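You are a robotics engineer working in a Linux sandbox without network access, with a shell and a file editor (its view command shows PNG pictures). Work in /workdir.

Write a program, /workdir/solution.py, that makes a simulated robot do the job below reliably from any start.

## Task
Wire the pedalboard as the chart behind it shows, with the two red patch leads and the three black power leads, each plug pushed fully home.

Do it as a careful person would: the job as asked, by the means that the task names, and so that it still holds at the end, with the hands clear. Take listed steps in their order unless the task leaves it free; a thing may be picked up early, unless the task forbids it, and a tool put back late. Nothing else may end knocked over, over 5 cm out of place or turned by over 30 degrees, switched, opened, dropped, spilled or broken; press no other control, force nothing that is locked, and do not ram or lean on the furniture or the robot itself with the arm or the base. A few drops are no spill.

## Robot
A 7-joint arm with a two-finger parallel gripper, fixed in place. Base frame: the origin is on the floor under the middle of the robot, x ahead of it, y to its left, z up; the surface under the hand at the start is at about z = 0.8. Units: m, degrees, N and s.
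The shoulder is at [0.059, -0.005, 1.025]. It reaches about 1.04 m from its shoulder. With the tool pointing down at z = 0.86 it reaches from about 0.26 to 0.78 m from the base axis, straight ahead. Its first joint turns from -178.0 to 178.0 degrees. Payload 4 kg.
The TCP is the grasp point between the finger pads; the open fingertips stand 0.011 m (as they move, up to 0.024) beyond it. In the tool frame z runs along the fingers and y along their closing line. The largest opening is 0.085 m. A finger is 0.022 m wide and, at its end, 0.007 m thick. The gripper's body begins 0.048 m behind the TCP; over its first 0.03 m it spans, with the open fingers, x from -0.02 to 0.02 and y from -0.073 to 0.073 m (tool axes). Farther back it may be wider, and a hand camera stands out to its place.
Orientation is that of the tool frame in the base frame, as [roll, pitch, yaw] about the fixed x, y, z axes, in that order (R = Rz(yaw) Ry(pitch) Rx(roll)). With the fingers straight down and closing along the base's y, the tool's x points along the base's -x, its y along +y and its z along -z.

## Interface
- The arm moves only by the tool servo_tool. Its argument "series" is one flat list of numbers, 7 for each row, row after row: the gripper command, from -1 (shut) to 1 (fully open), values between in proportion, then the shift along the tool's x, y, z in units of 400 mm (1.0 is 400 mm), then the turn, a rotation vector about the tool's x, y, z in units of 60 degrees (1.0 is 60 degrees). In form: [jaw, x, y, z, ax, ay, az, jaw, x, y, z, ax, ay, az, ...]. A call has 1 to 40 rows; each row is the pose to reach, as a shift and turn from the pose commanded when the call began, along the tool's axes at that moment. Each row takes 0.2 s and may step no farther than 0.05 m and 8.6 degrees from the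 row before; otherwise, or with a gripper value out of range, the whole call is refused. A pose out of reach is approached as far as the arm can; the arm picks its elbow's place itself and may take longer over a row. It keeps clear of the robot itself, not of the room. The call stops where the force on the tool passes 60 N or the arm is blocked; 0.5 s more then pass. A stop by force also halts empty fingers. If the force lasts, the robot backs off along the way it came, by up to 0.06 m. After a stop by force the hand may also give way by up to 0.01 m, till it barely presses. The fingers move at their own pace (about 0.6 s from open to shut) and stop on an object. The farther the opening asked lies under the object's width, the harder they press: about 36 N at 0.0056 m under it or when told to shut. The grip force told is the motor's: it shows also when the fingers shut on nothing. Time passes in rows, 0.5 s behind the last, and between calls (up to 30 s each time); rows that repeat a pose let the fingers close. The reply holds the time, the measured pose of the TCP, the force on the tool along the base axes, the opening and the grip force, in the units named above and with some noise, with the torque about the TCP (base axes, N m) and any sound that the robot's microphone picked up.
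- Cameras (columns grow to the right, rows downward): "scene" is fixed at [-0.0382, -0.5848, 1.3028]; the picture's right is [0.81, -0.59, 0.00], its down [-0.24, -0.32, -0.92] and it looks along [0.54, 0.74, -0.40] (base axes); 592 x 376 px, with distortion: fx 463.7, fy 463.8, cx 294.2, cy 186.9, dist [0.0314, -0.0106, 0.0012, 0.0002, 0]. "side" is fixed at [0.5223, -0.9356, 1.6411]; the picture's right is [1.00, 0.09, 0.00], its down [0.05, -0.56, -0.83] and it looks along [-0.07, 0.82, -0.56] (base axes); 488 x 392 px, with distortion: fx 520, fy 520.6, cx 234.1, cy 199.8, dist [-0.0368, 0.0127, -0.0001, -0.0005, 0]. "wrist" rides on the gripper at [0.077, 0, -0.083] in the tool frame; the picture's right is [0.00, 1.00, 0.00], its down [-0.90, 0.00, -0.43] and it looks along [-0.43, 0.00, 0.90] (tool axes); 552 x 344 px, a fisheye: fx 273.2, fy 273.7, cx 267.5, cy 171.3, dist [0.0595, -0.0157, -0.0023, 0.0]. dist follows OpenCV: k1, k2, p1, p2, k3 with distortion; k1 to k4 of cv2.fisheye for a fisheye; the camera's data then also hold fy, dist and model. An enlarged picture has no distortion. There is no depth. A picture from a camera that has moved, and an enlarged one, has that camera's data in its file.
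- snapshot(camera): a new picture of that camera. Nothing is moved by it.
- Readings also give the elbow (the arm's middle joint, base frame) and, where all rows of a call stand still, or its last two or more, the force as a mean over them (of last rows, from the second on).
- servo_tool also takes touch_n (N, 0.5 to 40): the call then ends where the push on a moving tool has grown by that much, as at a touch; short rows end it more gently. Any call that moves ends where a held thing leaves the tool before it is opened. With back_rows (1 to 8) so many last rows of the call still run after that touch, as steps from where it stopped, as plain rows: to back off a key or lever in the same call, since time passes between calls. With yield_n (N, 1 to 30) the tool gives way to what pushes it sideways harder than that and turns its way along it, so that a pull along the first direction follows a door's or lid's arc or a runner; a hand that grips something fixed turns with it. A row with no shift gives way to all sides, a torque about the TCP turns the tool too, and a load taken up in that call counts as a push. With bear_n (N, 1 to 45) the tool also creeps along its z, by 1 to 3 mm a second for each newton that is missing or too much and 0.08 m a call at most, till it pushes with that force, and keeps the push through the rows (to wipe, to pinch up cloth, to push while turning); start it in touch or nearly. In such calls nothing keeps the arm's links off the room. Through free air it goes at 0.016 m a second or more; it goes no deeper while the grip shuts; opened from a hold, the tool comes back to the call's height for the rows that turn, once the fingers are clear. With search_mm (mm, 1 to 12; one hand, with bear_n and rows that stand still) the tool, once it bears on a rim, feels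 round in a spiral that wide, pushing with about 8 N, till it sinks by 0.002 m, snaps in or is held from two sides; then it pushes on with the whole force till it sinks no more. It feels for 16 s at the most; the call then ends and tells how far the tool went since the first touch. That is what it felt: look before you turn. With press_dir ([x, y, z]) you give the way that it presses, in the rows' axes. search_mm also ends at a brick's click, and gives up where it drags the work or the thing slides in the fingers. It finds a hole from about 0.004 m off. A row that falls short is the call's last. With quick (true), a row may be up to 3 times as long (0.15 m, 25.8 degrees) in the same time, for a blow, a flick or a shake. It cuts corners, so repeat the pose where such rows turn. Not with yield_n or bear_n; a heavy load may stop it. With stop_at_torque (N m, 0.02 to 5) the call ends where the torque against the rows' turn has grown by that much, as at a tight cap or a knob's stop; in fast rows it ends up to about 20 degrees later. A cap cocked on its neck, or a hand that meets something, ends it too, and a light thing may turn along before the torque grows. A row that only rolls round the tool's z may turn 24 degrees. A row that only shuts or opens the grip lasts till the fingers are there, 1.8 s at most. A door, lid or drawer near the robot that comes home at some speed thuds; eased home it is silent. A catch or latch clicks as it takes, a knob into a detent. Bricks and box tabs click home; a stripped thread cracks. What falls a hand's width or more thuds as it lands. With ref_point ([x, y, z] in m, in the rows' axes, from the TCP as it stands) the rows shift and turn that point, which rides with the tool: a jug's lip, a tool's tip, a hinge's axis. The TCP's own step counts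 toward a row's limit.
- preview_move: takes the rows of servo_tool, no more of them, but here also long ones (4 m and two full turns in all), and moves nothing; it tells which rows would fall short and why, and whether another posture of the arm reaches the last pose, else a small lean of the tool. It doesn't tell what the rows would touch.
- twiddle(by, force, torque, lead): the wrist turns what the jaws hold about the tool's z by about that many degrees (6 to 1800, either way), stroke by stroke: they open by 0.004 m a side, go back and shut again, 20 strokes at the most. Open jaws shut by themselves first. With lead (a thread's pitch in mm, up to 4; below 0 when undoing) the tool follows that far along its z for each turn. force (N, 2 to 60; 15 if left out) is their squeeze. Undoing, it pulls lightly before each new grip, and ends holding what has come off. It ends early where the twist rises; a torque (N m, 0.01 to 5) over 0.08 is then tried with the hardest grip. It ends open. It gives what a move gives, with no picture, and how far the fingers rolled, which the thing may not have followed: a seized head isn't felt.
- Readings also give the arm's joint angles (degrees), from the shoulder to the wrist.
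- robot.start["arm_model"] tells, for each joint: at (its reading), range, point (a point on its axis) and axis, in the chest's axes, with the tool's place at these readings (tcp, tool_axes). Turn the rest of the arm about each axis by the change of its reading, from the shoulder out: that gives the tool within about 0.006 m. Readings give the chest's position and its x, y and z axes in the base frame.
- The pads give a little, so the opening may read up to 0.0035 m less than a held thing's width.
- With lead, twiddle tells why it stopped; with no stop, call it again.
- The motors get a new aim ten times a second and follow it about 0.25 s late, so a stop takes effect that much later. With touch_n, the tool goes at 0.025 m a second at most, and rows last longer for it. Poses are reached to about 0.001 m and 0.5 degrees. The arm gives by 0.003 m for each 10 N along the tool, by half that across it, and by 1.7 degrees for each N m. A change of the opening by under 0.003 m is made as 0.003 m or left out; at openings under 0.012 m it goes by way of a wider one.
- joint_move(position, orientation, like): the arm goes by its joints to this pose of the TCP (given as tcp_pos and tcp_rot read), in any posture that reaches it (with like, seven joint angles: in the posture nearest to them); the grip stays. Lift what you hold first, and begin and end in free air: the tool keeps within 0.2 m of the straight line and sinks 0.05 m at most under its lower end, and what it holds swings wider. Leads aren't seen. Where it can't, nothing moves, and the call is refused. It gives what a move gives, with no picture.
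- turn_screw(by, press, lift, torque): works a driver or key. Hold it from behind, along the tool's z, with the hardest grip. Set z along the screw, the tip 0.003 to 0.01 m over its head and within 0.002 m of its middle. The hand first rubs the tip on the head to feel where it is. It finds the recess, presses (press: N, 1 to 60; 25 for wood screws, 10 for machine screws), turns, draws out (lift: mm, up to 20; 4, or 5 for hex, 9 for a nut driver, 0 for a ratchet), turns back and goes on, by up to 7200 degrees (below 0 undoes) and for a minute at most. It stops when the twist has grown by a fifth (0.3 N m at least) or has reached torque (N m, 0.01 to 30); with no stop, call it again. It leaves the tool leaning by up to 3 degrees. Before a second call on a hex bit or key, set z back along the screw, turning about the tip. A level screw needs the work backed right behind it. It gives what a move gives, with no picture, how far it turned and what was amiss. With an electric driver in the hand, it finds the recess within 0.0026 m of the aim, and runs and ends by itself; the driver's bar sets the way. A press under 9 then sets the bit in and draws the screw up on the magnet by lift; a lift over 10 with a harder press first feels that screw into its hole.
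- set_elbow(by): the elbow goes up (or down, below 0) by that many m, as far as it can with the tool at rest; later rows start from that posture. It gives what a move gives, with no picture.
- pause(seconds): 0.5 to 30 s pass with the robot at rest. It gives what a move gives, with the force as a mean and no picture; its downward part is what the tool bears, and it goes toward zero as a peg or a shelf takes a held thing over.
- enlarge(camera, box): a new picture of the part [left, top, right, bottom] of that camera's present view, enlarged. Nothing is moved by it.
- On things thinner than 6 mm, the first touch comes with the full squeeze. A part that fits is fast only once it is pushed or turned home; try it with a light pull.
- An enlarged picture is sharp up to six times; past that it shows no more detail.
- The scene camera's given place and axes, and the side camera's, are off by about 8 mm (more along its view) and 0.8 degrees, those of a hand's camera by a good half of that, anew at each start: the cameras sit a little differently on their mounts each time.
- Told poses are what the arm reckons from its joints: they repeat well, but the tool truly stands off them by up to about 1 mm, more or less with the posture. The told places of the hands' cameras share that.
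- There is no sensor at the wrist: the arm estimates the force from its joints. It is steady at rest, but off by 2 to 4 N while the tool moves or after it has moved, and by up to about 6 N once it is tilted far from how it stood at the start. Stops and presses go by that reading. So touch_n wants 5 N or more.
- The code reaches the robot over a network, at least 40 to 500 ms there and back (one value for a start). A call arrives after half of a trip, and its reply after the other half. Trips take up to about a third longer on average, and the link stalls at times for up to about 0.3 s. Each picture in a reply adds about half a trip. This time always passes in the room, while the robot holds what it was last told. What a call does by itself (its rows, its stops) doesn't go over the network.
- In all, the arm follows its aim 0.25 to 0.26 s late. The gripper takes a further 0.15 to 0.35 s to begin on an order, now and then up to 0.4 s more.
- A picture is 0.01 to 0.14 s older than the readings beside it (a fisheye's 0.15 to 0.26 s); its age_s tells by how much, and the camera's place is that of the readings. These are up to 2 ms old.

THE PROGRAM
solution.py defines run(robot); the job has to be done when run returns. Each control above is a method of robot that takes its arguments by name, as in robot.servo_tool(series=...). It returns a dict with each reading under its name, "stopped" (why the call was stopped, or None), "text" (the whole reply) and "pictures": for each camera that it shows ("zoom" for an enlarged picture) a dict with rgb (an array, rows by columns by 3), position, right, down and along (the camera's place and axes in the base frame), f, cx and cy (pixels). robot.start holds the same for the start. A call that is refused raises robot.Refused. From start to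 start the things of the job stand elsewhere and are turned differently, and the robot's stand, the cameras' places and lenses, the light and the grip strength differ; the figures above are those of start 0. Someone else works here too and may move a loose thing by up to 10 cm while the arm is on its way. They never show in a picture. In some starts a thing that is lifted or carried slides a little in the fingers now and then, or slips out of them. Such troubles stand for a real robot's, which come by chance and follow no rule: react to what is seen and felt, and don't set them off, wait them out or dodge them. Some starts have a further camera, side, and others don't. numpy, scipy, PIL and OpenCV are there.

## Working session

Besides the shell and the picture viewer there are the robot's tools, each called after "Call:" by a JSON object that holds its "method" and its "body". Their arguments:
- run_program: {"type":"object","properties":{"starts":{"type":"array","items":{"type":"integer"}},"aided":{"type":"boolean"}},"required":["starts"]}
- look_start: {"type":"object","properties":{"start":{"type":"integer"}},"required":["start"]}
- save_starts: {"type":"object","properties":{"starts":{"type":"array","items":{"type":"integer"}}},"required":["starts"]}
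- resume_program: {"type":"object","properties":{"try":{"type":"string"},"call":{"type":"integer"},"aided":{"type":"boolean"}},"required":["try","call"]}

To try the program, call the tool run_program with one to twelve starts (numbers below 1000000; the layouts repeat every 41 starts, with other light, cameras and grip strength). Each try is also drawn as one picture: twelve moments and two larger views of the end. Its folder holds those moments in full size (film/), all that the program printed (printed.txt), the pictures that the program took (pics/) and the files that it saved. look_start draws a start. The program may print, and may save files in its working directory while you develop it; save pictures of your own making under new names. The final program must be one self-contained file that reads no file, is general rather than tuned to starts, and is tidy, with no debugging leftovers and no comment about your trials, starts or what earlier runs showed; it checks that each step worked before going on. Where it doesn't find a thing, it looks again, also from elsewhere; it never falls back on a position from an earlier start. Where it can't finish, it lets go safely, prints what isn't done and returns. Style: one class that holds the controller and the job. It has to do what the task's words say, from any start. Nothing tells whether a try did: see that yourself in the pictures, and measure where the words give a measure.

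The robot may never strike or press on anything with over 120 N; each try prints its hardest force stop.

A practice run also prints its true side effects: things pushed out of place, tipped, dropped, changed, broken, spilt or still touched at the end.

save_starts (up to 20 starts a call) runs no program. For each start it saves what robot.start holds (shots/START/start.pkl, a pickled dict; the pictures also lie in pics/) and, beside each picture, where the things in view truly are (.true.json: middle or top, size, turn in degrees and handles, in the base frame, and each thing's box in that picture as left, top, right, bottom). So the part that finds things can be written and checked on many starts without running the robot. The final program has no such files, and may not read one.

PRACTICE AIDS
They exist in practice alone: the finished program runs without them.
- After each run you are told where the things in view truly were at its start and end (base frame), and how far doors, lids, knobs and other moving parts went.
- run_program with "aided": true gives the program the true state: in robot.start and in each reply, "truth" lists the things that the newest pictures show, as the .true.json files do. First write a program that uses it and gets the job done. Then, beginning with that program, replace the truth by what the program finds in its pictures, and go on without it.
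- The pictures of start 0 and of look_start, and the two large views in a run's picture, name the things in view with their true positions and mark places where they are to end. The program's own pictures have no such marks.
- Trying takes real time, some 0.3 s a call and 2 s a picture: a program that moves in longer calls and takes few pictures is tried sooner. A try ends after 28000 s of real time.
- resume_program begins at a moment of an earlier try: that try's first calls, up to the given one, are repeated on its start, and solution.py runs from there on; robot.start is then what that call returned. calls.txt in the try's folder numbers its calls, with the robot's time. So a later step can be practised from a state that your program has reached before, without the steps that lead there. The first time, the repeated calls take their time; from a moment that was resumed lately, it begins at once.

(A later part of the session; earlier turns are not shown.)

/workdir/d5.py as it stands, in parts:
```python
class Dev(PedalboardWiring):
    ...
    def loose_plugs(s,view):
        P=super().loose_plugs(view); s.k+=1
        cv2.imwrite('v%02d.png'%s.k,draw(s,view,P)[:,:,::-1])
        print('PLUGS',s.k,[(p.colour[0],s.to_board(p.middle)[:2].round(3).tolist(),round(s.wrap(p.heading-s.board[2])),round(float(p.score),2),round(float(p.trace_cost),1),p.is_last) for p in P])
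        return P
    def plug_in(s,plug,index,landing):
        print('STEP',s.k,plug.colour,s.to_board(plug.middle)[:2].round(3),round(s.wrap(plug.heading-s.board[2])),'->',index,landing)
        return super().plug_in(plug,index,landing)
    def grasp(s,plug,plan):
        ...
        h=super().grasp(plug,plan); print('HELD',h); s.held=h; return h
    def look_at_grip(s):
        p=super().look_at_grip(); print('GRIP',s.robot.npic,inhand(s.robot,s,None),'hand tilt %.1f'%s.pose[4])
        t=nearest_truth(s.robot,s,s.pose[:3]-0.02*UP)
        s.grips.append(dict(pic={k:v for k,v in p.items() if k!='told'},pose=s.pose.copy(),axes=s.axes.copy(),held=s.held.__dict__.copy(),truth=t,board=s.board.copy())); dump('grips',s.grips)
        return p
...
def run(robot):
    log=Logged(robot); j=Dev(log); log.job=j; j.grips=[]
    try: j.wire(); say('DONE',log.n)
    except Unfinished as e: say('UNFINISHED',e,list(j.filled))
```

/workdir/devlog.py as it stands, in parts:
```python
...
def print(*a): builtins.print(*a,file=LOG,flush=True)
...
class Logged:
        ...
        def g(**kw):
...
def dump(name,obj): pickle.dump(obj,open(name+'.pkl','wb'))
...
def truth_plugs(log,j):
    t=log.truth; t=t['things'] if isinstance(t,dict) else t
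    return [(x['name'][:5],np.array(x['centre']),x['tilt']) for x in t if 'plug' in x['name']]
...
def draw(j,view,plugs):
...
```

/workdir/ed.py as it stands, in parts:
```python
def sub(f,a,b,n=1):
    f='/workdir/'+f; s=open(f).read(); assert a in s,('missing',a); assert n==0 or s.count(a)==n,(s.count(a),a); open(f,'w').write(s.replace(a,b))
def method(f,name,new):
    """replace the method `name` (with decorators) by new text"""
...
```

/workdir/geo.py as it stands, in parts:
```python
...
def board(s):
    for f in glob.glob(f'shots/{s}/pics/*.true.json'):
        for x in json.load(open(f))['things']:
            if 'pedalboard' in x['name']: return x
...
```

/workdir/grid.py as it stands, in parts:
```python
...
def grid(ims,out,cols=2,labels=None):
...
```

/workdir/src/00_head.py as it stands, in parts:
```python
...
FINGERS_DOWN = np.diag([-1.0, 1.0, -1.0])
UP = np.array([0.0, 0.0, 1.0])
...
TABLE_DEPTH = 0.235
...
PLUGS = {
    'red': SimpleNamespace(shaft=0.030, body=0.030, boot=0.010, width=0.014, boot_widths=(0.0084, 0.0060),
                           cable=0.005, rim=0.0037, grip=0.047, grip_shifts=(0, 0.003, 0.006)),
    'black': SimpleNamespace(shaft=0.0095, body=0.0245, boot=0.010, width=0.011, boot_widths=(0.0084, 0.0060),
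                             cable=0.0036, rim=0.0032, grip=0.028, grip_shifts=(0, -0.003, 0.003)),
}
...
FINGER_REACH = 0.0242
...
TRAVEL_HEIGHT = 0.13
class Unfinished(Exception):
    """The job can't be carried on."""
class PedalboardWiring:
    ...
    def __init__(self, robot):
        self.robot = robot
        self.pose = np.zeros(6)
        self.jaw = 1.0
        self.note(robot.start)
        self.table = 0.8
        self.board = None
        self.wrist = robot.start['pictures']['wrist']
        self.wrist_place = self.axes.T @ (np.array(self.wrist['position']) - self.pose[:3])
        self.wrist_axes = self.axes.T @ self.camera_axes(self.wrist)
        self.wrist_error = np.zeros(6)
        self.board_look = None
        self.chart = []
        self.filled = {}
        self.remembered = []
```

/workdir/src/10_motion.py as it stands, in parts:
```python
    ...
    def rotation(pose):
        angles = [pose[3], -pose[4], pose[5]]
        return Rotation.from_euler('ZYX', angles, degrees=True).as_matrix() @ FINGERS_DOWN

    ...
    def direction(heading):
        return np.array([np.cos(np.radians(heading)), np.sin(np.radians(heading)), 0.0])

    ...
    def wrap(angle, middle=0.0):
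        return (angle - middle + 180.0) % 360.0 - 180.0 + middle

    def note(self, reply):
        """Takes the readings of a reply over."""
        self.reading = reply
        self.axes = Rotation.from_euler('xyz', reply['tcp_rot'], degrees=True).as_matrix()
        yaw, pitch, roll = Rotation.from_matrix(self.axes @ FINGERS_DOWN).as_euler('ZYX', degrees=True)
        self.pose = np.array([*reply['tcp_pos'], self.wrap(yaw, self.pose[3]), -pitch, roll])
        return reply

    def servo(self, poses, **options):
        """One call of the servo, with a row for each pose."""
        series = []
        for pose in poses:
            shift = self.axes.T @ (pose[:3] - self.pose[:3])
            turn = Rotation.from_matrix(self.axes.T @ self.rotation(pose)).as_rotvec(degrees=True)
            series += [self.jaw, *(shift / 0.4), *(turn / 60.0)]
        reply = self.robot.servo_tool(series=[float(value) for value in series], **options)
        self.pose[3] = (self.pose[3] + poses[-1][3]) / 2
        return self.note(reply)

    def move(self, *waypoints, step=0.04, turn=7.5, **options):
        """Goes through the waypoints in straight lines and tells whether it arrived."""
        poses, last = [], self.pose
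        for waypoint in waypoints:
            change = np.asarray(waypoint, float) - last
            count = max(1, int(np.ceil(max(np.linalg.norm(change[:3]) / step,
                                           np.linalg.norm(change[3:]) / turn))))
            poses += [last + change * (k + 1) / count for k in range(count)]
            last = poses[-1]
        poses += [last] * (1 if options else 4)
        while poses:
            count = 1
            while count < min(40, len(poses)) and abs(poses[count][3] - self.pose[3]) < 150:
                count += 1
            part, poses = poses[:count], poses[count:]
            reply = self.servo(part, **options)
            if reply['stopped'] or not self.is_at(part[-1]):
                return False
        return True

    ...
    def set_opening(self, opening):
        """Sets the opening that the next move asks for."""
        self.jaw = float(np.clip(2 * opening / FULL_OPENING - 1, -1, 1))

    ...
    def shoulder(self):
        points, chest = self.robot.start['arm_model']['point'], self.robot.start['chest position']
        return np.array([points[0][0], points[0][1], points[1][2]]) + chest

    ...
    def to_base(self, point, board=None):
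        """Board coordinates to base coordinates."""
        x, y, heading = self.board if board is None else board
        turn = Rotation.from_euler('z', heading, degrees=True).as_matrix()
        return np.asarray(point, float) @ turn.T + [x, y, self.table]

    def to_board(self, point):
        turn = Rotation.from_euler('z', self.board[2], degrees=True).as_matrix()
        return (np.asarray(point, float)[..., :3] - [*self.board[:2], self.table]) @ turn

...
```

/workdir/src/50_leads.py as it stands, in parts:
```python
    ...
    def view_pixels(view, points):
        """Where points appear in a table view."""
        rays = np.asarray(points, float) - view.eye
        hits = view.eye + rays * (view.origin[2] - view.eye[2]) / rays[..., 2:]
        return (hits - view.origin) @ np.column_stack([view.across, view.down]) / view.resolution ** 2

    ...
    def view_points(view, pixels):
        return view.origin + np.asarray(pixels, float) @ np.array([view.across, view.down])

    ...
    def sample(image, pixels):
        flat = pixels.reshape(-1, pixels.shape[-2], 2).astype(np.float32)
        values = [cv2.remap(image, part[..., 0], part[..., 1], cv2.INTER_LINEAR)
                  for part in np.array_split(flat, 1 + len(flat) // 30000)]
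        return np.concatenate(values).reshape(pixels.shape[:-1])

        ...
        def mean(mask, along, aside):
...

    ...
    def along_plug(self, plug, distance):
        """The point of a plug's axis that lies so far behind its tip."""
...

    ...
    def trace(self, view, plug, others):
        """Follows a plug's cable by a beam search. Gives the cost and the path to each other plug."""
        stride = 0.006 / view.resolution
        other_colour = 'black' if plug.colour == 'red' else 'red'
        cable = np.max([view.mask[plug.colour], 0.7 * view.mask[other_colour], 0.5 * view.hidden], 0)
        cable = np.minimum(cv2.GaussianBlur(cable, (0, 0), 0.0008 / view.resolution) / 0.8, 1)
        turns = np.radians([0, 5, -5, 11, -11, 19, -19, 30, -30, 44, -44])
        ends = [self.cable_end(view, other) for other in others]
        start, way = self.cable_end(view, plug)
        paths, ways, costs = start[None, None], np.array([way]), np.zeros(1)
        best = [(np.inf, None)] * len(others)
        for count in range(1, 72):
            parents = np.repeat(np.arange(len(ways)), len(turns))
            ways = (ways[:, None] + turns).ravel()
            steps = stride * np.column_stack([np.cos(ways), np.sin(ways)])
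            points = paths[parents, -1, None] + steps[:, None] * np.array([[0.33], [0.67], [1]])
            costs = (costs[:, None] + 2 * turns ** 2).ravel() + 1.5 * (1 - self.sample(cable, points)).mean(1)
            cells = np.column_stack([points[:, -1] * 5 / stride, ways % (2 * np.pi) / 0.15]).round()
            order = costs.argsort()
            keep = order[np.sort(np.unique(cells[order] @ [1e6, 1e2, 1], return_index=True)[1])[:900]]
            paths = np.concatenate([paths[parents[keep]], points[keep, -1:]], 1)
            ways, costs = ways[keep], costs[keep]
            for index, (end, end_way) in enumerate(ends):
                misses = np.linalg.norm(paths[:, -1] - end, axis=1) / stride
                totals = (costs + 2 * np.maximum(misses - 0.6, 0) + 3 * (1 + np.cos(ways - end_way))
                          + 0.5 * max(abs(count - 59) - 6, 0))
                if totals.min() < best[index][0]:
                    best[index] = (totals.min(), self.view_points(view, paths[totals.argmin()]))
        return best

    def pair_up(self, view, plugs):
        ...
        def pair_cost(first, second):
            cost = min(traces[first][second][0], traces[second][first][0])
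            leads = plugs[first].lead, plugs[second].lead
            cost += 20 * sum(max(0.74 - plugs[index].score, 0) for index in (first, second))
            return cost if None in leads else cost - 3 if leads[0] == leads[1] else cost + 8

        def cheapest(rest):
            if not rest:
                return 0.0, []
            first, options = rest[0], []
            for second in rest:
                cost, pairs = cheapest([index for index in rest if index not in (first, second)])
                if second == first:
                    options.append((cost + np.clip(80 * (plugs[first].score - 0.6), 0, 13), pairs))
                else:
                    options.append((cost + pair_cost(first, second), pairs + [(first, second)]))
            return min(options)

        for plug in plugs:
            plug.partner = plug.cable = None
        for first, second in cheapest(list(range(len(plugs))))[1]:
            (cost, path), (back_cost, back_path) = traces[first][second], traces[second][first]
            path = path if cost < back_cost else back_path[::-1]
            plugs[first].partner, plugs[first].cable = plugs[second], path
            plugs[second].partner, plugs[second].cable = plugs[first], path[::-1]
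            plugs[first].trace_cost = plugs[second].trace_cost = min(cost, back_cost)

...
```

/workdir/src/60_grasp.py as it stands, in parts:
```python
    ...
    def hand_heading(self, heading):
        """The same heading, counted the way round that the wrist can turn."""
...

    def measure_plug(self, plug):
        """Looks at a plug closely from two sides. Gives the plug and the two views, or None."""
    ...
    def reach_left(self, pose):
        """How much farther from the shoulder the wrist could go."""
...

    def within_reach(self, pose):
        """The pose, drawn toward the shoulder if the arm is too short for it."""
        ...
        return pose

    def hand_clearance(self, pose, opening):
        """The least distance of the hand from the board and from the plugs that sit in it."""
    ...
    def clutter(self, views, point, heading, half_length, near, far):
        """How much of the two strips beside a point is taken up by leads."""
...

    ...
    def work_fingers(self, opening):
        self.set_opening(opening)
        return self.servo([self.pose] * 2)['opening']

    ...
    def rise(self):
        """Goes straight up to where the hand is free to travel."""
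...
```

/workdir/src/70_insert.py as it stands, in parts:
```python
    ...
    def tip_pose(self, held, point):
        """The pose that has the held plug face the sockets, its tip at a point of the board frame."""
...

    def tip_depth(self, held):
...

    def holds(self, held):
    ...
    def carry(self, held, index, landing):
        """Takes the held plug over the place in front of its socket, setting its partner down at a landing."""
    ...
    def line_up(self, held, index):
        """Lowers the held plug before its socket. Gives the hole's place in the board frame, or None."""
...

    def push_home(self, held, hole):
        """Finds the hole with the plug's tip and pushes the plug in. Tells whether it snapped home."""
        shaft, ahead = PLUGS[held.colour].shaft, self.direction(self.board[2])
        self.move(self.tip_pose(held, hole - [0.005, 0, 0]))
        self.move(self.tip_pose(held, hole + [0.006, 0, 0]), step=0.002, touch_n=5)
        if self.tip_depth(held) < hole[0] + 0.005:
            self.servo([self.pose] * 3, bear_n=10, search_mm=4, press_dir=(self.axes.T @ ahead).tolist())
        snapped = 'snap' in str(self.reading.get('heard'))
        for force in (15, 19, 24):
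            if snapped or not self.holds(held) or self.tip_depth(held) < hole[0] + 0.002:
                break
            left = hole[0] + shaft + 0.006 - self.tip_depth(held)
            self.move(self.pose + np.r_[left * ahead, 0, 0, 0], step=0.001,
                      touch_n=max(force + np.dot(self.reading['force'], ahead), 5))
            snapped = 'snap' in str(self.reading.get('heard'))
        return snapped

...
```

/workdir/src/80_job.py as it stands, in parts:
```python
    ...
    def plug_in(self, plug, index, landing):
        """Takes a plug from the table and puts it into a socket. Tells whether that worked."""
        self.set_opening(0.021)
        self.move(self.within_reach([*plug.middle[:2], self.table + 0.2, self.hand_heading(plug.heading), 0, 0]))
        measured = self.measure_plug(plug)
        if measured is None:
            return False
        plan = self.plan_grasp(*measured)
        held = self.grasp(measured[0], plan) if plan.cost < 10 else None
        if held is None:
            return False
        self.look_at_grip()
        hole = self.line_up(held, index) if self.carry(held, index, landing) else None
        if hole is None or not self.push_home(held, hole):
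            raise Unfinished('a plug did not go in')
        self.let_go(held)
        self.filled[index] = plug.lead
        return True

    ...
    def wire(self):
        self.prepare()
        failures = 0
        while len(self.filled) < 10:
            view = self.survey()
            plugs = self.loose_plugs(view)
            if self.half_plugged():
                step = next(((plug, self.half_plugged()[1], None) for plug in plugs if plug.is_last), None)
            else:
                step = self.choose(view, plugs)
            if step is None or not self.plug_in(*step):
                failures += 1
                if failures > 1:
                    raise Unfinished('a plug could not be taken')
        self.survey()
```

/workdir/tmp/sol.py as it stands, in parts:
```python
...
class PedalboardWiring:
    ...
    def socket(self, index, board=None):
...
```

View /workdir/tmp/g.png

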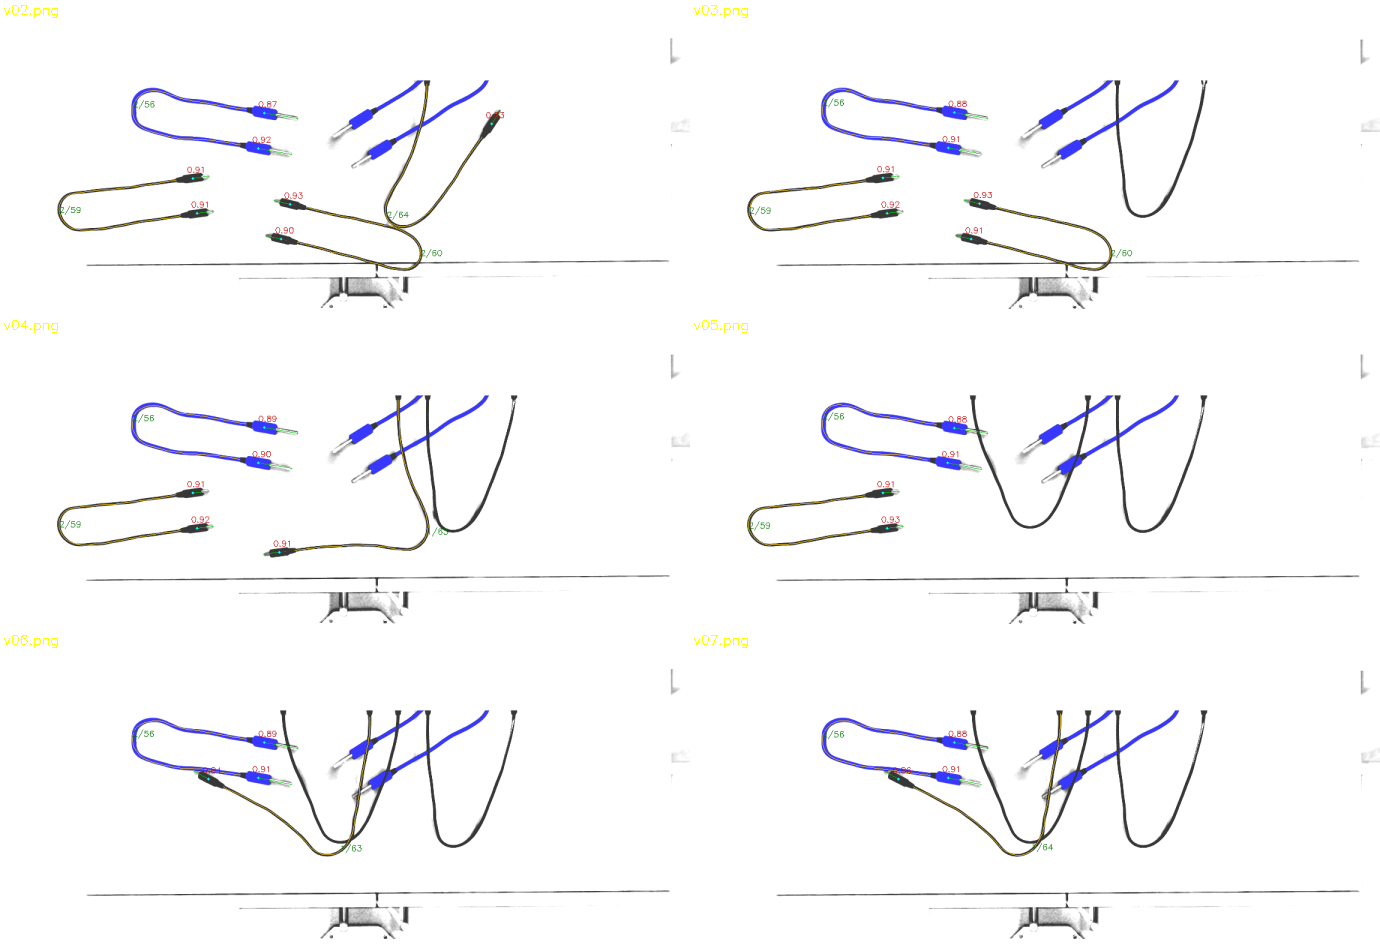

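```bash
cd /workdir && grep '#49' runs/017_start1/log.txt | cut -c300-700; grep -A7 HOLE runs/017_start5/log.txt | grep '#' | sed -e 's/rot=.*F=/F=/' -e 's/q=\[[^]]*\]//' -e 's/.press_dir.*]} b/} b/' -e 's/the force on the tool changed.*got/TOUCH/' | cut -c1-250 | head -16
```

```text
he tool went since the first touch': [0.0027, 0.0035, 0.0006]}
  #44 t97.2 servo5  b=[-0.0334 -0.097   0.0699] F=[-0.5, -1.1, -1.9] op=0.0108   {'mean force': [-0.47, -0.97, -1.98]}
  #45 t99.6 servo7 {'touch_n': 5} b=[-0.0245 -0.0966  0.0696] F=[0.8, 0.2, -2.0] op=0.0108  stopped in row 7: TOUCH"}
  #46 t117.1 servo3 {'bear_n': 10, 'search_mm': 4, } b=[-0.0216 -0.0971  0.0673] F=[-8.9, -3.9, 8.4] op=0.0108   {'mean force': [-5.73, -6.28, -1.27], 'the tool went since the first touch': [0.0023, 0.0013, -0.0027]}
  #47 t119.0 servo11 {'touch_n': np.float64(5.916273600294712)} b=[-0.0213 -0.0971  0.0669] F=[0.5, -0.8, -1.1] op=0.0108  stopped in row 5: TOUCH"}
  #48 t121.9 servo10 {'touch_n': np.float64(18.7964982825807)} b=[-0.0189 -0.0974  0.067 ] F=[-12.0, -12.9, 4.1] op=0.0108   
  #49 t123.8 servo8 {'touch_n': np.float64(6.399783845980544)} b=[-0.0176 -0.0971  0.067 ] F=[-0.8, -2.5, 1.0] op=0.0108  stopped in row 5: TOUCH"}
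  #73 t172.9 servo5  b=[-0.0336 -0.1993  0.0692] F=[-0.7, -1.3, -0.7] op=0.0108   {'mean force': [-0.65, -1.27, -0.68]}
  #74 t175.2 servo7 {'touch_n': 5} b=[-0.0233 -0.1993  0.0703] F=[-5.2, -3.2, -0.6] op=0.0108   
  #75 t192.4 servo3 {'bear_n': 10, 'search_mm': 4, } b=[-0.018  -0.1998  0.0697] F=[-7.7, -1.1, 1.2] op=0.0108   {'mean force': [-7.13, -5.6, -1.91], 'the tool went since the first touch': [0.0039, 0.0031, -0.0006]}
  #76 t194.7 servo7 {'touch_n': np.float64(8.733965889585905)} b=[-0.0151 -0.1998  0.0699] F=[-12.9, -5.9, 2.2] op=0.0108   {'heard': 'snap'}
  #77 t196.6 servo5  b=[-0.0152 -0.1997  0.0698] F=[-8.3, -3.0, 1.4] op=0.0108   {'mean force': [-8.51, -3.1, 1.47]}
  #78 t198.7 servo2  b=[-0.0152 -0.1997  0.0698] F=[-1.5, -1.1, -1.3] op=0.0196   {'mean force': [-1.67, -1.11, -1.21]}
  #100 t246.0 servo5  b=[-0.0344 -0.0626  0.0687] F=[-0.1, -1.1, -0.2] op=0.0108   {'mean force': [0.18, -1.04, -0.03]}
  #101 t248.4 servo8 {'touch_n': 5} b=[-0.0243 -0.062   0.0693] F=[-0.5, -1.2, -0.5] op=0.0108  stopped in row 8: TOUCH"}
  #102 t265.9 servo3 {'bear_n': 10, 'search_mm': 4, } b=[-0.0211 -0.0629  0.068 ] F=[-5.9, -6.0, -2.5] op=0.0108   {'mean force': [-5.94, -6.52, -0.39], 'the tool went since the first touch': [0.0026, 0.0012, -0.0016]}
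  #103 t267.7 servo10 {'touch_n': np.float64(6.586462513991471)} b=[-0.021  -0.0628  0.068 ] F=[0.8, -0.7, -3.9] op=0.0108  stopped in row 4: TOUCH"}
```

```bash
cd /workdir && python3 - <<'EOF'
from ed import *
method('src/10_motion.py','note','''
    def note(self, reply):
        """Takes the readings of a reply over."""
        self.reading = reply
        self.axes = Rotation.from_euler('xyz', reply['tcp_rot'], degrees=True).as_matrix()
        yaw, pitch, roll = Rotation.from_matrix(self.axes @ FINGERS_DOWN).as_euler('ZYX', degrees=True)
        self.pose = np.array([*reply['tcp_pos'], self.wrap(yaw, self.pose[3]), -pitch, roll])
        self.aim = self.pose
''')
method('src/10_motion.py','servo','''
    def servo(self, poses, **options):
        """One call of the servo, with a row for each pose."""
        series, axes = [], self.rotation(self.aim)
        for pose in poses:
            shift = axes.T @ (pose[:3] - self.aim[:3])
            turn = Rotation.from_matrix(axes.T @ self.rotation(pose)).as_rotvec(degrees=True)
            series += [self.jaw, *(shift / 0.4), *(turn / 60.0)]
        reply = self.robot.servo_tool(series=[float(value) for value in series], **options)
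        self.pose[3] = (self.pose[3] + poses[-1][3]) / 2
        self.note(reply)
        # The commanded pose isn't told. After a free move it lies between the one asked and the one reached.
        if not reply['stopped'] and np.linalg.norm(self.pose[:3] - poses[-1][:3]) < 0.002:
            self.aim = 0.6 * poses[-1] + 0.4 * self.pose
        return reply
''')
sub('src/10_motion.py',"poses, last = [], self.pose","poses, last = [], self.aim")
sub('src/60_grasp.py',"self.servo([self.pose] * 2)","self.servo([self.aim] * 2)")
sub('src/00_head.py',"self.pose = np.zeros(6)","self.pose = self.aim = np.zeros(6)")
sub('src/00_head.py',"        self.remembered = []\n","        self.remembered = []\n        self.bad_spots = []\n")
method('src/70_insert.py','push_home','''
    def press(self, force, rows=8, **options):
        """Pushes toward the board with a force. Tells whether a snap was heard."""
        way = self.axes.T @ self.direction(self.board[2])
        reply = self.servo([self.aim] * rows, bear_n=force, press_dir=way.tolist(), **options)
        return 'snap' in str(reply.get('heard'))

    def push_home(self, held, hole):
        """Finds the hole with the plug's tip and pushes the plug in. Tells whether it snapped home."""
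        shaft = PLUGS[held.colour].shaft
        self.move(self.tip_pose(held, hole - [0.006, 0, 0]))
        self.move(self.tip_pose(held, hole + [shaft - 0.003, 0, 0]), step=0.002, touch_n=5)
        snapped = 'snap' in str(self.reading.get('heard')) or self.press(11)
        if not snapped and self.tip_depth(held) < hole[0] + 0.0045:
            snapped = self.press(10, rows=3, search_mm=4)
        for force in (14, 17, 21, 26):
            if snapped or not self.holds(held) or self.tip_depth(held) < hole[0] + 0.0045:
                break
            snapped = self.press(force, rows=12)
        return snapped
''')
method('src/70_insert.py','let_go','''
    def let_go(self, width):
        """Opens the fingers a little wider than what they hold and lifts them away."""
        self.work_fingers(width + 0.009)
        self.rise()
''')
sub('src/80_job.py',"        self.let_go(held)\n","        self.press(3)\n        self.let_go(held.opening)\n")
sub('src/50_leads.py',"0.5 * view.hidden","0.6 * view.hidden")
sub('src/50_leads.py',"cost = min(traces[first][second][0], traces[second][first][0])\n            leads","cost = min(traces[first][second][0], traces[second][first][0], 30)\n            leads")
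sub('src/50_leads.py',"np.clip(80 * (plugs[first].score - 0.6), 0, 13)","np.clip(80 * (plugs[first].score - 0.6), 0, 20)")

# tracing also gives the best free-ended path
sub('src/50_leads.py','''        """Follows a plug's cable by a beam search. Gives the cost and the path to each other plug."""''','''        """Follows a plug's cable by a beam search. Gives the cost and the path to each other plug.

        The best path of a cable's length, wherever it ends, becomes the plug's cable for the time being.
        """''')
sub('src/50_leads.py','''            ways, costs = ways[keep], costs[keep]
''','''            ways, costs = ways[keep], costs[keep]
            if count == 57:
                plug.cable = self.view_points(view, paths[0])
''')
sub('src/50_leads.py',"            plug.partner = plug.cable = None\n","            plug.partner = None\n")

method('src/60_grasp.py','grasp','''
    def pinch(self, plan, widths):
        """Lowers the open fingers as planned and shuts them. Tells whether they hold something that wide."""
        self.set_opening(plan.opening)
        if not self.move(np.r_[plan.pose[:2], self.table + TRAVEL_HEIGHT, plan.pose[3:]]):
            return False
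        self.move(plan.pose + [0, 0, 0.008, 0, 0, 0], step=0.005, touch_n=10)
        if self.pose[2] < plan.pose[2] + 0.011:
            self.move(plan.pose, step=0.001, touch_n=6)
        if self.reading['stopped']:
            self.move(self.pose + [0, 0, 0.0005, 0, 0, 0])
        if self.pose[2] - plan.pose[2] < plan.depth - 0.0015:
            if widths[0] < self.work_fingers(0.0) < widths[1]:
                return True
            self.work_fingers(plan.opening)
        self.rise()
        return False

    def grasp(self, plug, plan):
        """Takes a plug as planned. Gives how it is held, with its tip in the tool frame, or None."""
        width = PLUGS[plug.colour].width
        if not self.pinch(plan, (width - 0.0025, width + 0.001)):
            return None
        tip = self.axes.T @ (self.along_plug(plug, 0) - self.pose[:3]) * [1, 0, 1]
        return SimpleNamespace(colour=plug.colour, tip=tip, lean=plan.lean, opening=self.reading['opening'])
''')
EOF
cat > src/65_shift.py <<'EOF'
    # ------------------------------------------------------------------ moving a plug to a better place

    def free_spot(self, view, plug):
        """A clear place on the table near a plug, as a plug that lies there."""
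        shape = PLUGS[plug.colour]
        free = (view.leads < 0.4).astype(np.uint8)
        own = self.view_pixels(view, [self.along_plug(plug, 0), *plug.cable[:20]]).round().astype(np.int32)
        cv2.polylines(free, [own[:2]], False, 1, int((shape.width + 0.006) / view.resolution))
        cv2.polylines(free, [own], False, 1, int((shape.cable + 0.005) / view.resolution))
        room = cv2.distanceTransform(free, cv2.DIST_L2, 5) * view.resolution
        x, y, turn = (grid.ravel() for grid in np.meshgrid(
            np.arange(-0.18, -0.08, 0.007), np.arange(-0.31, 0.31, 0.007), np.arange(-45, 46, 15)))
        middles = self.to_base(np.column_stack([x, y, 0 * x + shape.width / 2]))
        headings = np.radians(plug.heading + turn)
        ahead = np.column_stack([np.cos(headings), np.sin(headings), 0 * x])
        axes = middles[:, None] + np.linspace(-0.025, 0.025, 5)[:, None] * ahead[:, None]
        costs = (150 * np.maximum(0.026 - self.sample(room, self.view_pixels(view, axes)).min(1), 0)
                 + 10 * np.linalg.norm(middles - plug.middle, axis=1) + 0.004 * np.abs(turn)
                 + 30 * np.maximum(np.linalg.norm(middles - plug.cable[-1], axis=1) - 0.28, 0)
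                 + 30 * np.maximum(np.linalg.norm((middles - self.shoulder())[:, :2], axis=1) - 0.68, 0))
        for spot in self.bad_spots:
            costs += np.exp(-(np.linalg.norm(middles - spot, axis=1) / 0.025) ** 2)
        best = costs.argmin()
        return SimpleNamespace(colour=plug.colour, middle=middles[best], heading=plug.heading + turn[best])

    def plan_cable_grasp(self, view, plug):
        """The best way to take a plug's cable, as near to the plug as there is room."""
        plans, opening = [], 0.017
        for count in range(2, 30):
            point, ahead = plug.cable[count], plug.cable[count - 2] - plug.cable[count + 2]
            heading = np.degrees(np.arctan2(ahead[1], ahead[0]))
            axis = self.view_pixels(view, plug.cable[count - 2:count + 3])
            cost = (0.05 * count + 6 * self.clutter([view], point, heading, 0.013, 0.006, 0.018)
                    + 10 * max(0.6 - self.sample(view.mask[plug.colour], axis).mean(), 0)
                    + 10 * (self.to_board(point)[0] < -TABLE_DEPTH)
                    + sum(np.exp(-(np.linalg.norm(point - spot) / 0.012) ** 2) for spot in self.bad_spots))
            for half_turn in (0, 180):
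                pose = np.array([*point[:2], self.table + FINGER_REACH + 0.0003,
                                 self.hand_heading(heading + half_turn), 0, 0])
                room = min(self.hand_clearance(pose, opening) - 0.005, self.reach_left(pose))
                plans.append(SimpleNamespace(pose=pose, opening=opening, depth=0.004, point=point, heading=heading,
                                             length=0.006 * count, cost=cost + 10 * (room < 0) + half_turn / 900))
        return min(plans, key=lambda plan: plan.cost)

    def set_down(self, pose, width):
        """Lowers what the fingers hold to the table and lets it go."""
        self.move(np.r_[pose[:2], self.pose[2], pose[3:]], step=0.02)
        self.move(pose + [0, 0, 0.002, 0, 0, 0], step=0.005, touch_n=8)
        self.let_go(width)

    def shift(self, view, plug):
        """Draws a plug that can't be taken where it lies to a clear place, by its cable."""
        shape = PLUGS[plug.colour]
        self.bad_spots.append(plug.middle)
        plan, spot = self.plan_cable_grasp(view, plug), self.free_spot(view, plug)
        if plan.cost >= 10:
            return
        if not self.pinch(plan, (0.001, shape.cable + 0.003)):
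            self.bad_spots.append(plan.point)
            return
        place = spot.middle - (shape.body / 2 + shape.boot + plan.length) * self.direction(spot.heading)
        heading = plan.pose[3] + self.wrap(spot.heading - plan.heading)
        pose = self.within_reach([*place[:2], plan.pose[2], heading, 0, 0])
        while self.hand_clearance(pose, plan.opening) < 0.006:
            pose[:3] -= 0.005 * self.direction(self.board[2])
        # Backing off first frees a plug from under the rail or another cable.
        back = -0.02 * self.direction(plan.heading) + 0.015 * UP
        if self.hand_clearance(plan.pose + np.r_[back, 0, 0, 0], plan.opening) > 0.004:
            self.move(plan.pose + np.r_[back, 0, 0, 0], step=0.005, touch_n=12)
        self.move(self.pose + [0, 0, 0.025 + 0.6 * plan.length, 0, 0, 0], step=0.005, touch_n=12)
        self.set_down(pose, shape.cable + 0.004)

EOF
python3 - <<'EOF'
import sys; sys.path.insert(0,'/workdir')
from ed import *
method('src/80_job.py','plug_in','''
    def take(self, view, plug):
        """Picks a plug up. Gives how it is held, or None; a plug that lies badly is moved instead."""
        self.set_opening(0.021)
        self.move(self.within_reach([*plug.middle[:2], self.table + 0.2, self.hand_heading(plug.heading), 0, 0]))
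        measured = self.measure_plug(plug)
        plan = self.plan_grasp(*measured) if measured else None
        held = self.grasp(measured[0], plan) if plan and plan.cost < 4 else None
        if held is None:
            self.shift(view, plug)
        return held

    def plug_in(self, view, plug, index, landing):
        """Takes a plug from the table and puts it into a socket. Tells whether that worked."""
        held = self.take(view, plug)
        if held is None:
            return False
        self.look_at_grip()
        hole = self.line_up(held, index) if self.carry(held, index, landing) else None
        if not self.holds(held):
            return False
        if hole is None or not self.push_home(held, hole):
            raise Unfinished('a plug did not go in')
        self.press(3)
        self.let_go(held.opening)
        self.filled[index] = plug.lead
        return True
''')
sub('src/80_job.py',"self.plug_in(*step)","self.plug_in(view, *step)")
sub('src/80_job.py',"if failures > 1:","if failures > 8 or step is None:")
sub('d5.py',"def plug_in(s,plug,index,landing):","def plug_in(s,view,plug,index,landing):")
sub('d5.py',"super().plug_in(plug,index,landing)","super().plug_in(view,plug,index,landing)")
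sub('d5.py',"draw(s,view,P)[:,:,::-1])","draw(s,view,P)); dump('view%02d'%s.k,dict(view={k:(v.astype(np.float16) if getattr(v,'ndim',0)==2 else v) for k,v in view.__dict__.items() if k!='mask'},mask={k:v.astype(np.float16) for k,v in view.mask.items()},board=s.board,filled=dict(s.filled),chart=s.chart,truth=truth_plugs(s.robot,s)))")
sub('d5.py',"    def look_at_grip(s):","""    def plan_cable_grasp(s,view,plug):
        p=super().plan_cable_grasp(view,plug); print('SHIFT len %.3f cost %.2f'%(p.length,p.cost),s.to_board(p.point)[:2]); return p
    def free_spot(s,view,plug):
        p=super().free_spot(view,plug); print('SPOT',s.to_board(p.middle)[:2],round(s.wrap(p.heading-s.board[2]))); return p
    def plan_grasp(s,plug,views):
        p=super().plan_grasp(plug,views)
        if len(views)>1: print('PLAN %.2f'%p.cost)
        return p
    def look_at_grip(s):""")
EOF
cat > sm.sh <<'EOF'
#!/bin/bash
# compact summary of runs: sm.sh 018
for d in /workdir/runs/$1_start*; do echo "== $(basename $d)"; python3 - $d <<'PY'
import sys,re
out=''
for l in open(sys.argv[1]+'/log.txt'):
    w=l.split()
    if not w or w[0][0]=='#': continue
    if w[0]=='STEP': out+='\n'+re.sub(r'(\.\d{3})\d+',r'\1',' '.join(w[1:])).replace('None','').replace('black','b').replace('red','r')
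    elif w[0]=='PLAN': out+=' c'+w[1]
    elif w[0]=='HELD':
        if w[1]=='None': out+=' NOGRASP'
        else: tip=[float(x) for x in re.search(r'array\(\[(.*?)\]',l).group(1).split(',')]; col='red' in l
    elif w[0]=='GRIP':
        c=[float(x) for x in re.search(r'\[(.*?)\]',l).group(1).split()]; t=re.search(r'tilt (\d+) hand tilt (\S+)',l)
        out+=' g(%.1f,%.1f,%d)'%(c[0]-tip[0]*1000-(35 if col else 22),c[2]-tip[2]*1000,int(t.group(1))-90)
    elif w[0]=='PUSH': out+=' %s d%.1f F%.0f'%(w[1][0],float(w[3])*1000,-float(w[5]))
    elif w[0] in('SHIFT','SPOT','NOTE'): out+=' '+' '.join(w)
    elif w[0] in('DONE','UNFINISHED','REFUSED'): out+='\n'+' '.join(w)[:150]
print(out.strip())
PY
done
EOF
chmod +x sm.sh; ./build.sh d5.py
```

```text
1249 solution.py
```

Call:
{"method": "run_program", "body": {"starts": [1,5,7,16], "aided": true}}

```text
start 1: the program ran to its end; ended at 664 s after 332 calls; force stops 0; side effects: none; picture: runs/018_start1/film.png
truly, at the start (base frame, m): red patch lead middle [0.268, 0.468, 0.803]; patch plug middle [0.321, 0.361, 0.807], turned 138.0 degrees; patch plug middle [0.359, 0.391, 0.807], turned -152.0 degrees; red patch lead middle [0.6, 0.155, 0.803]; patch plug middle [0.495, 0.213, 0.807], turned -148.0 degrees; patch plug middle [0.526, 0.25, 0.807], turned -156.0 degrees; black power lead middle [0.159, 0.457, 0.802]; power plug middle [0.192, 0.35, 0.805], turned -162.0 degrees; power plug middle [0.234, 0.373, 0.805], turned 50.0 degrees; black power lead middle [0.414, 0.184, 0.802]; power plug middle [0.311, 0.227, 0.805], turned -133.0 degrees; power plug middle [0.339, 0.266, 0.805], turned 77.0 degrees; black power lead middle [0.585, 0.056, 0.802]; power plug middle [0.479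, 0.09, 0.805], turned -129.0 degrees; power plug middle [0.503, 0.132, 0.805], turned 82.0 degrees
truly, at the end (base frame, m): red patch lead middle [0.32, 0.344, 0.829]; patch plug middle [0.419, 0.409, 0.849], turned 175.0 degrees; patch plug middle [0.372, 0.451, 0.849], turned 141.0 degrees; red patch lead middle [0.479, 0.222, 0.827]; patch plug middle [0.465, 0.368, 0.849], turned -39.0 degrees; patch plug middle [0.625, 0.227, 0.849], turned 135.0 degrees; black power lead middle [0.369, 0.321, 0.83]; power plug middle [0.514, 0.315, 0.849], turned -53.0 degrees; power plug middle [0.344, 0.466, 0.849], turned 142.0 degrees; black power lead middle [0.423, 0.26, 0.824]; power plug middle [0.437, 0.383, 0.849], turned -36.0 degrees; power plug middle [0.54, 0.292, 0.849], turned -22.0 degrees; black power lead middle [0.537, 0.154, 0.826]; power plug middle [0.566, 0.269, 0.849], turned -37.0 degrees; power plug middle [0.643, 0.201, 0.849], turned -39.0 degrees; pedalboard middle [0.541, 0.388, 0.845], turned -41.0 degrees
DONE 332

start 5: the program ran to its end; ended at 800 s after 352 calls; force stops 0; side effects: pedalboard is still touched; patch lead b is still touched; picture: runs/018_start5/film.png
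truly, at the start (base frame, m): red patch lead middle [0.276, 0.64, 0.803]; patch plug middle [0.322, 0.53, 0.807], turned 134.0 degrees; patch plug middle [0.361, 0.557, 0.807], turned -156.0 degrees; red patch lead middle [0.538, 0.42, 0.803]; patch plug middle [0.418, 0.424, 0.807], turned -120.0 degrees; patch plug middle [0.429, 0.471, 0.807], turned -128.0 degrees; black power lead middle [0.125, 0.622, 0.802]; power plug middle [0.196, 0.536, 0.805], turned 60.0 degrees; power plug middle [0.226, 0.574, 0.805], turned -144.0 degrees; black power lead middle [0.327, 0.351, 0.802]; power plug middle [0.251, 0.433, 0.805], turned 71.0 degrees; power plug middle [0.292, 0.457, 0.805], turned 42.0 degrees; black power lead middle [0.593, 0.185, 0.802]; power plug middle [0.497, 0.242, 0.805], turned -142.0 degrees; power plug middle [0.53, 0.277, 0.805], turned 69.0 degrees
truly, at the end (base frame, m): red patch lead middle [0.304, 0.593, 0.888]; patch plug middle [0.398, 0.61, 0.849], turned 113.0 degrees; patch plug middle [0.348, 0.654, 0.834], turned 55.0 degrees; red patch lead middle [0.436, 0.417, 0.832]; patch plug middle [0.44, 0.564, 0.849], turned -27.0 degrees; patch plug middle [0.583, 0.407, 0.849], turned 131.0 degrees; black power lead middle [0.338, 0.538, 0.825]; power plug middle [0.482, 0.507, 0.849], turned 172.0 degrees; power plug middle [0.329, 0.674, 0.849], turned 126.0 degrees; black power lead middle [0.385, 0.46, 0.827]; power plug middle [0.413, 0.582, 0.849], turned -46.0 degrees; power plug middle [0.506, 0.481, 0.849], turned 91.0 degrees; black power lead middle [0.487, 0.346, 0.826]; power plug middle [0.529, 0.455, 0.849], turned 79.0 degrees; power plug middle [0.598, 0.379, 0.849], turned 128.0 degrees; pedalboard middle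 [0.517, 0.575, 0.845], turned -48.0 degrees
UNFINISHED a plug did not go in [8, 10, 5, 9, 7, 4, 6, 1, 3]

start 7: the program ran to its end; ended at 634 s after 331 calls; force stops 0; side effects: none; picture: runs/018_start7/film.png
truly, at the start (base frame, m): red patch lead middle [0.341, 0.458, 0.803]; patch plug middle [0.374, 0.343, 0.807], turned 30.0 degrees; patch plug middle [0.416, 0.365, 0.807], turned -161.0 degrees; red patch lead middle [0.544, 0.098, 0.803]; patch plug middle [0.484, 0.203, 0.807], turned 176.0 degrees; patch plug middle [0.53, 0.215, 0.807], turned 48.0 degrees; black power lead middle [0.165, 0.5, 0.802]; power plug middle [0.172, 0.389, 0.805], turned -176.0 degrees; power plug middle [0.218, 0.402, 0.805], turned 141.0 degrees; black power lead middle [0.429, 0.128, 0.802]; power plug middle [0.373, 0.224, 0.805], turned -173.0 degrees; power plug middle [0.419, 0.239, 0.805], turned 31.0 degrees; black power lead middle [0.524, 0.008, 0.802]; power plug middle [0.456, 0.097, 0.806], turned -16.0 degrees; power plug middle [0.499, 0.118, 0.805], turned 30.0 degrees; pedalboard middle [0.532, 0.396, 0.845], turned -44.0 degrees
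truly, at the end (base frame, m): red patch lead middle [0.303, 0.382, 0.825]; patch plug middle [0.413, 0.427, 0.849], turned 143.0 degrees; patch plug middle [0.368, 0.471, 0.849], turned -49.0 degrees; red patch lead middle [0.463, 0.235, 0.832]; patch plug middle [0.457, 0.384, 0.849], turned 20.0 degrees; patch plug middle [0.608, 0.234, 0.849], turned -42.0 degrees; black power lead middle [0.359, 0.344, 0.825]; power plug middle [0.503, 0.329, 0.849], turned 178.0 degrees; power plug middle [0.341, 0.488, 0.849], turned 141.0 degrees; black power lead middle [0.408, 0.277, 0.825]; power plug middle [0.429, 0.399, 0.849], turned -41.0 degrees; power plug middle [0.528, 0.304, 0.849], turned -26.0 degrees; black power lead middle [0.515, 0.168, 0.827]; power plug middle [0.553, 0.279, 0.849], turned -42.0 degrees; power plug middle [0.626, 0.207, 0.849], turned 133.0 degrees; pedalboard middle [0.534, 0.399, 0.845], turned -45.0 degrees
DONE 331

start 16: the program ran to its end; ended at 608 s after 289 calls; force stops 0; side effects: none; picture: runs/018_start16/film.png
truly, at the start (base frame, m): red patch lead middle [0.219, 0.621, 0.804]; patch plug middle [0.255, 0.508, 0.807], turned 34.0 degrees; patch plug middle [0.298, 0.532, 0.807], turned 30.0 degrees; red patch lead middle [0.493, 0.291, 0.806]; patch plug middle [0.401, 0.37, 0.807], turned -153.0 degrees; patch plug middle [0.44, 0.397, 0.807], turned 46.0 degrees; black power lead middle [0.053, 0.65, 0.802]; power plug middle [0.107, 0.552, 0.805], turned 47.0 degrees; power plug middle [0.143, 0.583, 0.805], turned -143.0 degrees; black power lead middle [0.342, 0.355, 0.802]; power plug middle [0.236, 0.391, 0.805], turned -130.0 degrees; power plug middle [0.261, 0.432, 0.805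], turned 84.0 degrees; black power lead middle [0.568, 0.244, 0.802]; power plug middle [0.459, 0.271, 0.805], turned -154.0 degrees; power plug middle [0.48, 0.314, 0.805], turned 84.0 degrees
truly, at the end (base frame, m): red patch lead middle [0.23, 0.434, 0.815]; patch plug middle [0.324, 0.513, 0.807], turned -41.0 degrees; patch plug middle [0.268, 0.542, 0.851], turned 144.0 degrees; red patch lead middle [0.405, 0.328, 0.829]; patch plug middle [0.371, 0.472, 0.851], turned -35.0 degrees; patch plug middle [0.547, 0.352, 0.851], turned 150.0 degrees; black power lead middle [0.281, 0.415, 0.828]; power plug middle [0.426, 0.425, 0.851], turned 150.0 degrees; power plug middle [0.238, 0.552, 0.85], turned 153.0 degrees; black power lead middle [0.336, 0.388, 0.842]; power plug middle [0.341, 0.483, 0.851], turned -54.0 degrees; power plug middle [0.455, 0.406, 0.851], turned -101.0 degrees; black power lead middle [0.568, 0.244, 0.802]; power plug middle [0.459, 0.271, 0.805], turned -132.0 degrees; power plug middle [0.48, 0.314, 0.806], turned 83.0 degrees; pedalboard middle [0.444, 0.501, 0.846], turned -34.0 degrees
UNFINISHED a plug could not be taken [9, 5, 7, 4, 6, 1, 2]
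```

```bash
cd /workdir && ./sm.sh 018
```

```text
== 018_start1
1 r [-0.052 -0.091] 92 -> 9 0.011 c0.47 g(1.1,-0.2,0) g(1.7,-0.6,2) T d31.7 F19
2 r [-0.139 0.004] 65 -> 5  c1.26 g(1.3,0.0,0) g(2.2,0.1,0) T d31.5 F17
3 b [-0.162 0.07 ] 100 -> 7  c0.00 g(0.7,0.5,0) g(1.5,0.6,0) T d10.7 F15
4 b [-0.217 0.105] 100 -> 4  c0.06 g(0.5,0.5,0) g(1.6,0.7,0) T d11.1 F8
5 b [-0.156 -0.14 ] 102 -> 10  c0.00 g(0.6,0.6,0) g(1.6,0.0,1) T d11.4 F15
6 b [-0.2 -0.137] 101 -> 8  c0.00 g(0.5,0.5,0) g(1.0,0.4,0) T d10.4 F12
7 r [-0.102 0.158] -100 -> 3 0.285 c0.01 g(-0.5,0.1,0) g(0.4,0.0,0) T d29.8 F17
8 r [-0.118 0.295] 65 -> 2  c0.42 g(1.8,0.8,-5) g(2.3,-0.3,1) T d31.9 F12
9 b [-0.197 0.236] -108 -> 6  c0.05 g(-0.3,0.5,0) g(-0.1,0.9,0) T d9.1 F14
10 b [-0.084 0.168] 57 -> 1  c1.57 NOGRASP SHIFT len 0.012 cost 0.31 [-0.1041 0.1364] SPOT [-0.089 0.229] 57
11 b [-0.086 0.229] 57 -> 1  c0.01 g(1.4,0.8,-12) g(1.8,1.0,1) T d11.1 F17
DONE 332
== 018_start16
1 r [-0.055 -0.089] 77 -> 9 0.011 c0.34 g(0.2,-0.1,0) g(0.9,-0.8,0) T d30.0 F16
2 r [-0.136 0.03 ] 73 -> 5  c0.05 g(1.5,-3.9,3) g(1.5,-3.9,4) T d31.8 F26
3 b [-0.143 0.078] 97 -> 7  c0.21 g(-0.4,0.5,0) g(1.2,-0.7,0) T d10.3 F14
4 b [-0.205 0.136] 96 -> 4  c0.00 g(-0.5,0.5,0) g(0.3,-0.3,0) T d10.5 F16
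5 b [-0.161 0.271] -97 -> 6  c0.00 g(1.1,0.5,0) g(1.9,-0.1,0) T d11.2 F12
6 b [-0.082 0.201] 60 -> 1  c2.42 NOGRASP SHIFT len 0.066 cost 0.55 [-0.1254 0.1243] SPOT [-0.117 0.222] 60
7 b [-0.107 0.209] 67 -> 1  c0.00 g(0.7,0.5,0) g(1.2,-0.3,1) T d9.6 F11
8 r [-0.045 0.129] -109 -> 2 -0.011 c0.73 g(1.4,-0.1,0) g(2.7,0.3,1) T d33.1 F15
9 r [-0.048 0.065] -22 -> 3  c11.61 SHIFT len 0.030 cost 0.25 [-0.0992 0.086 ] SPOT [-0.082 0.103] 8
10 r [-0.082 0.062] -43 -> 3  c1.33 g(1.3,0.4,0)
UNFINISHED a plug could not be taken [9, 5, 7, 4, 6, 1, 2]
== 018_start5
1 b [-0.177 -0.223] 93 -> 8  c0.03 g(-0.7,0.6,0) g(-0.5,0.5,0) T d9.5 F18
2 b [-0.066 -0.196] -36 -> 10  c0.00 g(1.5,0.5,0) g(0.9,-0.1,0) T d11.4 F16
3 r [-0.099 -0.046] 121 -> 5 -0.135 c0.36 g(-0.3,-0.2,0) g(0.5,0.2,0) T d30.1 F18
4 r [-0.153 -0.178] -75 -> 9  c1.03 g(2.4,0.9,-6) g(1.9,1.0,1) T d31.9 F19
5 b [-0.172 0.074] 77 -> 7  c0.00 g(-0.8,0.5,0) g(-0.8,0.1,0) T d10.0 F16
6 b [-0.218 0.089] 96 -> 4  c0.00 g(-0.2,0.5,0) g(-0.1,-0.1,0) T d10.1 F13
7 b [-0.184 0.197] -83 -> 6  c0.00 g(1.6,0.5,0) g(1.2,-0.3,0) T d11.6 F17
8 b [-0.099 0.182] 64 -> 1  c2.20 NOGRASP SHIFT len 0.012 cost 0.11 [-0.1154 0.1494] SPOT [-0.138 0.173] 64
9 b [-0.134 0.174] 69 -> 1  c0.00 g(-0.4,-0.7,0) g(-0.2,0.2,-1) T d9.9 F14
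10 r [-0.097 0.116] -100 -> 3 0.285 c0.03 g(1.7,-0.1,0) g(2.1,-0.3,0) T d32.3 F21
11 r [-0.035 0.151] 11 -> 2  c10.35 SHIFT len 0.018 cost 0.16 [-0.0773 0.1426] SPOT [-0.082 0.138] 26
12 r [-0.058 0.175] 35 -> 2  c1.10 g(-12.6,0.0,0) g(-6.4,15.5,-48) F d52.9 F17
UNFINISHED a plug did not go in [8, 10, 5, 9, 7, 4, 6, 1, 3]
== 018_start7
1 b [-0.193 0.252] -119 -> 6  c0.20 g(-0.4,0.5,0) g(-0.2,0.1,0) T d8.8 F10
2 b [-0.12 0.175] 68 -> 1  c0.00 g(1.8,0.7,0) g(1.4,0.1,0) T d12.2 F18
3 r [-0.083 0.085] -108 -> 3 0.285 c0.42 g(0.2,-0.1,0) g(0.1,0.6,0) T d29.9 F16
4 r [-0.039 0.165] 8 -> 2  c10.40 SHIFT len 0.102 cost 0.86 [-0.1618 0.1332] SPOT [-0.089 0.229] 8
5 r [-0.074 0.13 ] 11 -> 2  c0.16 g(2.2,0.5,-3) g(1.7,-0.7,4) T d37.2 F23
6 b [-0.13 -0.029] 62 -> 7  c0.00 g(2.6,0.4,0) g(1.8,-0.1,0) T d13.7 F14
7 b [-0.169 0.03 ] 82 -> 4  c0.10 g(1.3,0.6,0) g(1.2,0.2,0) T d13.4 F8
8 r [-0.116 -0.109] 57 -> 5 -0.135 c0.08 g(2.3,0.1,0) g(1.6,-0.3,0) T d34.6 F17
9 r [-0.122 -0.126] -68 -> 9  c0.00 g(0.8,-0.1,0) g(1.0,-0.4,0) T d32.9 F21
10 b [-0.164 -0.154] 6 -> 10  c0.00 g(1.6,0.5,0) g(1.0,-0.1,0) T d12.4 F13
11 b [-0.163 -0.009] 80 -> 8  c1.82 g(1.7,-0.4,-5) g(2.9,-0.2,0) T d14.9 F18
DONE 331
```

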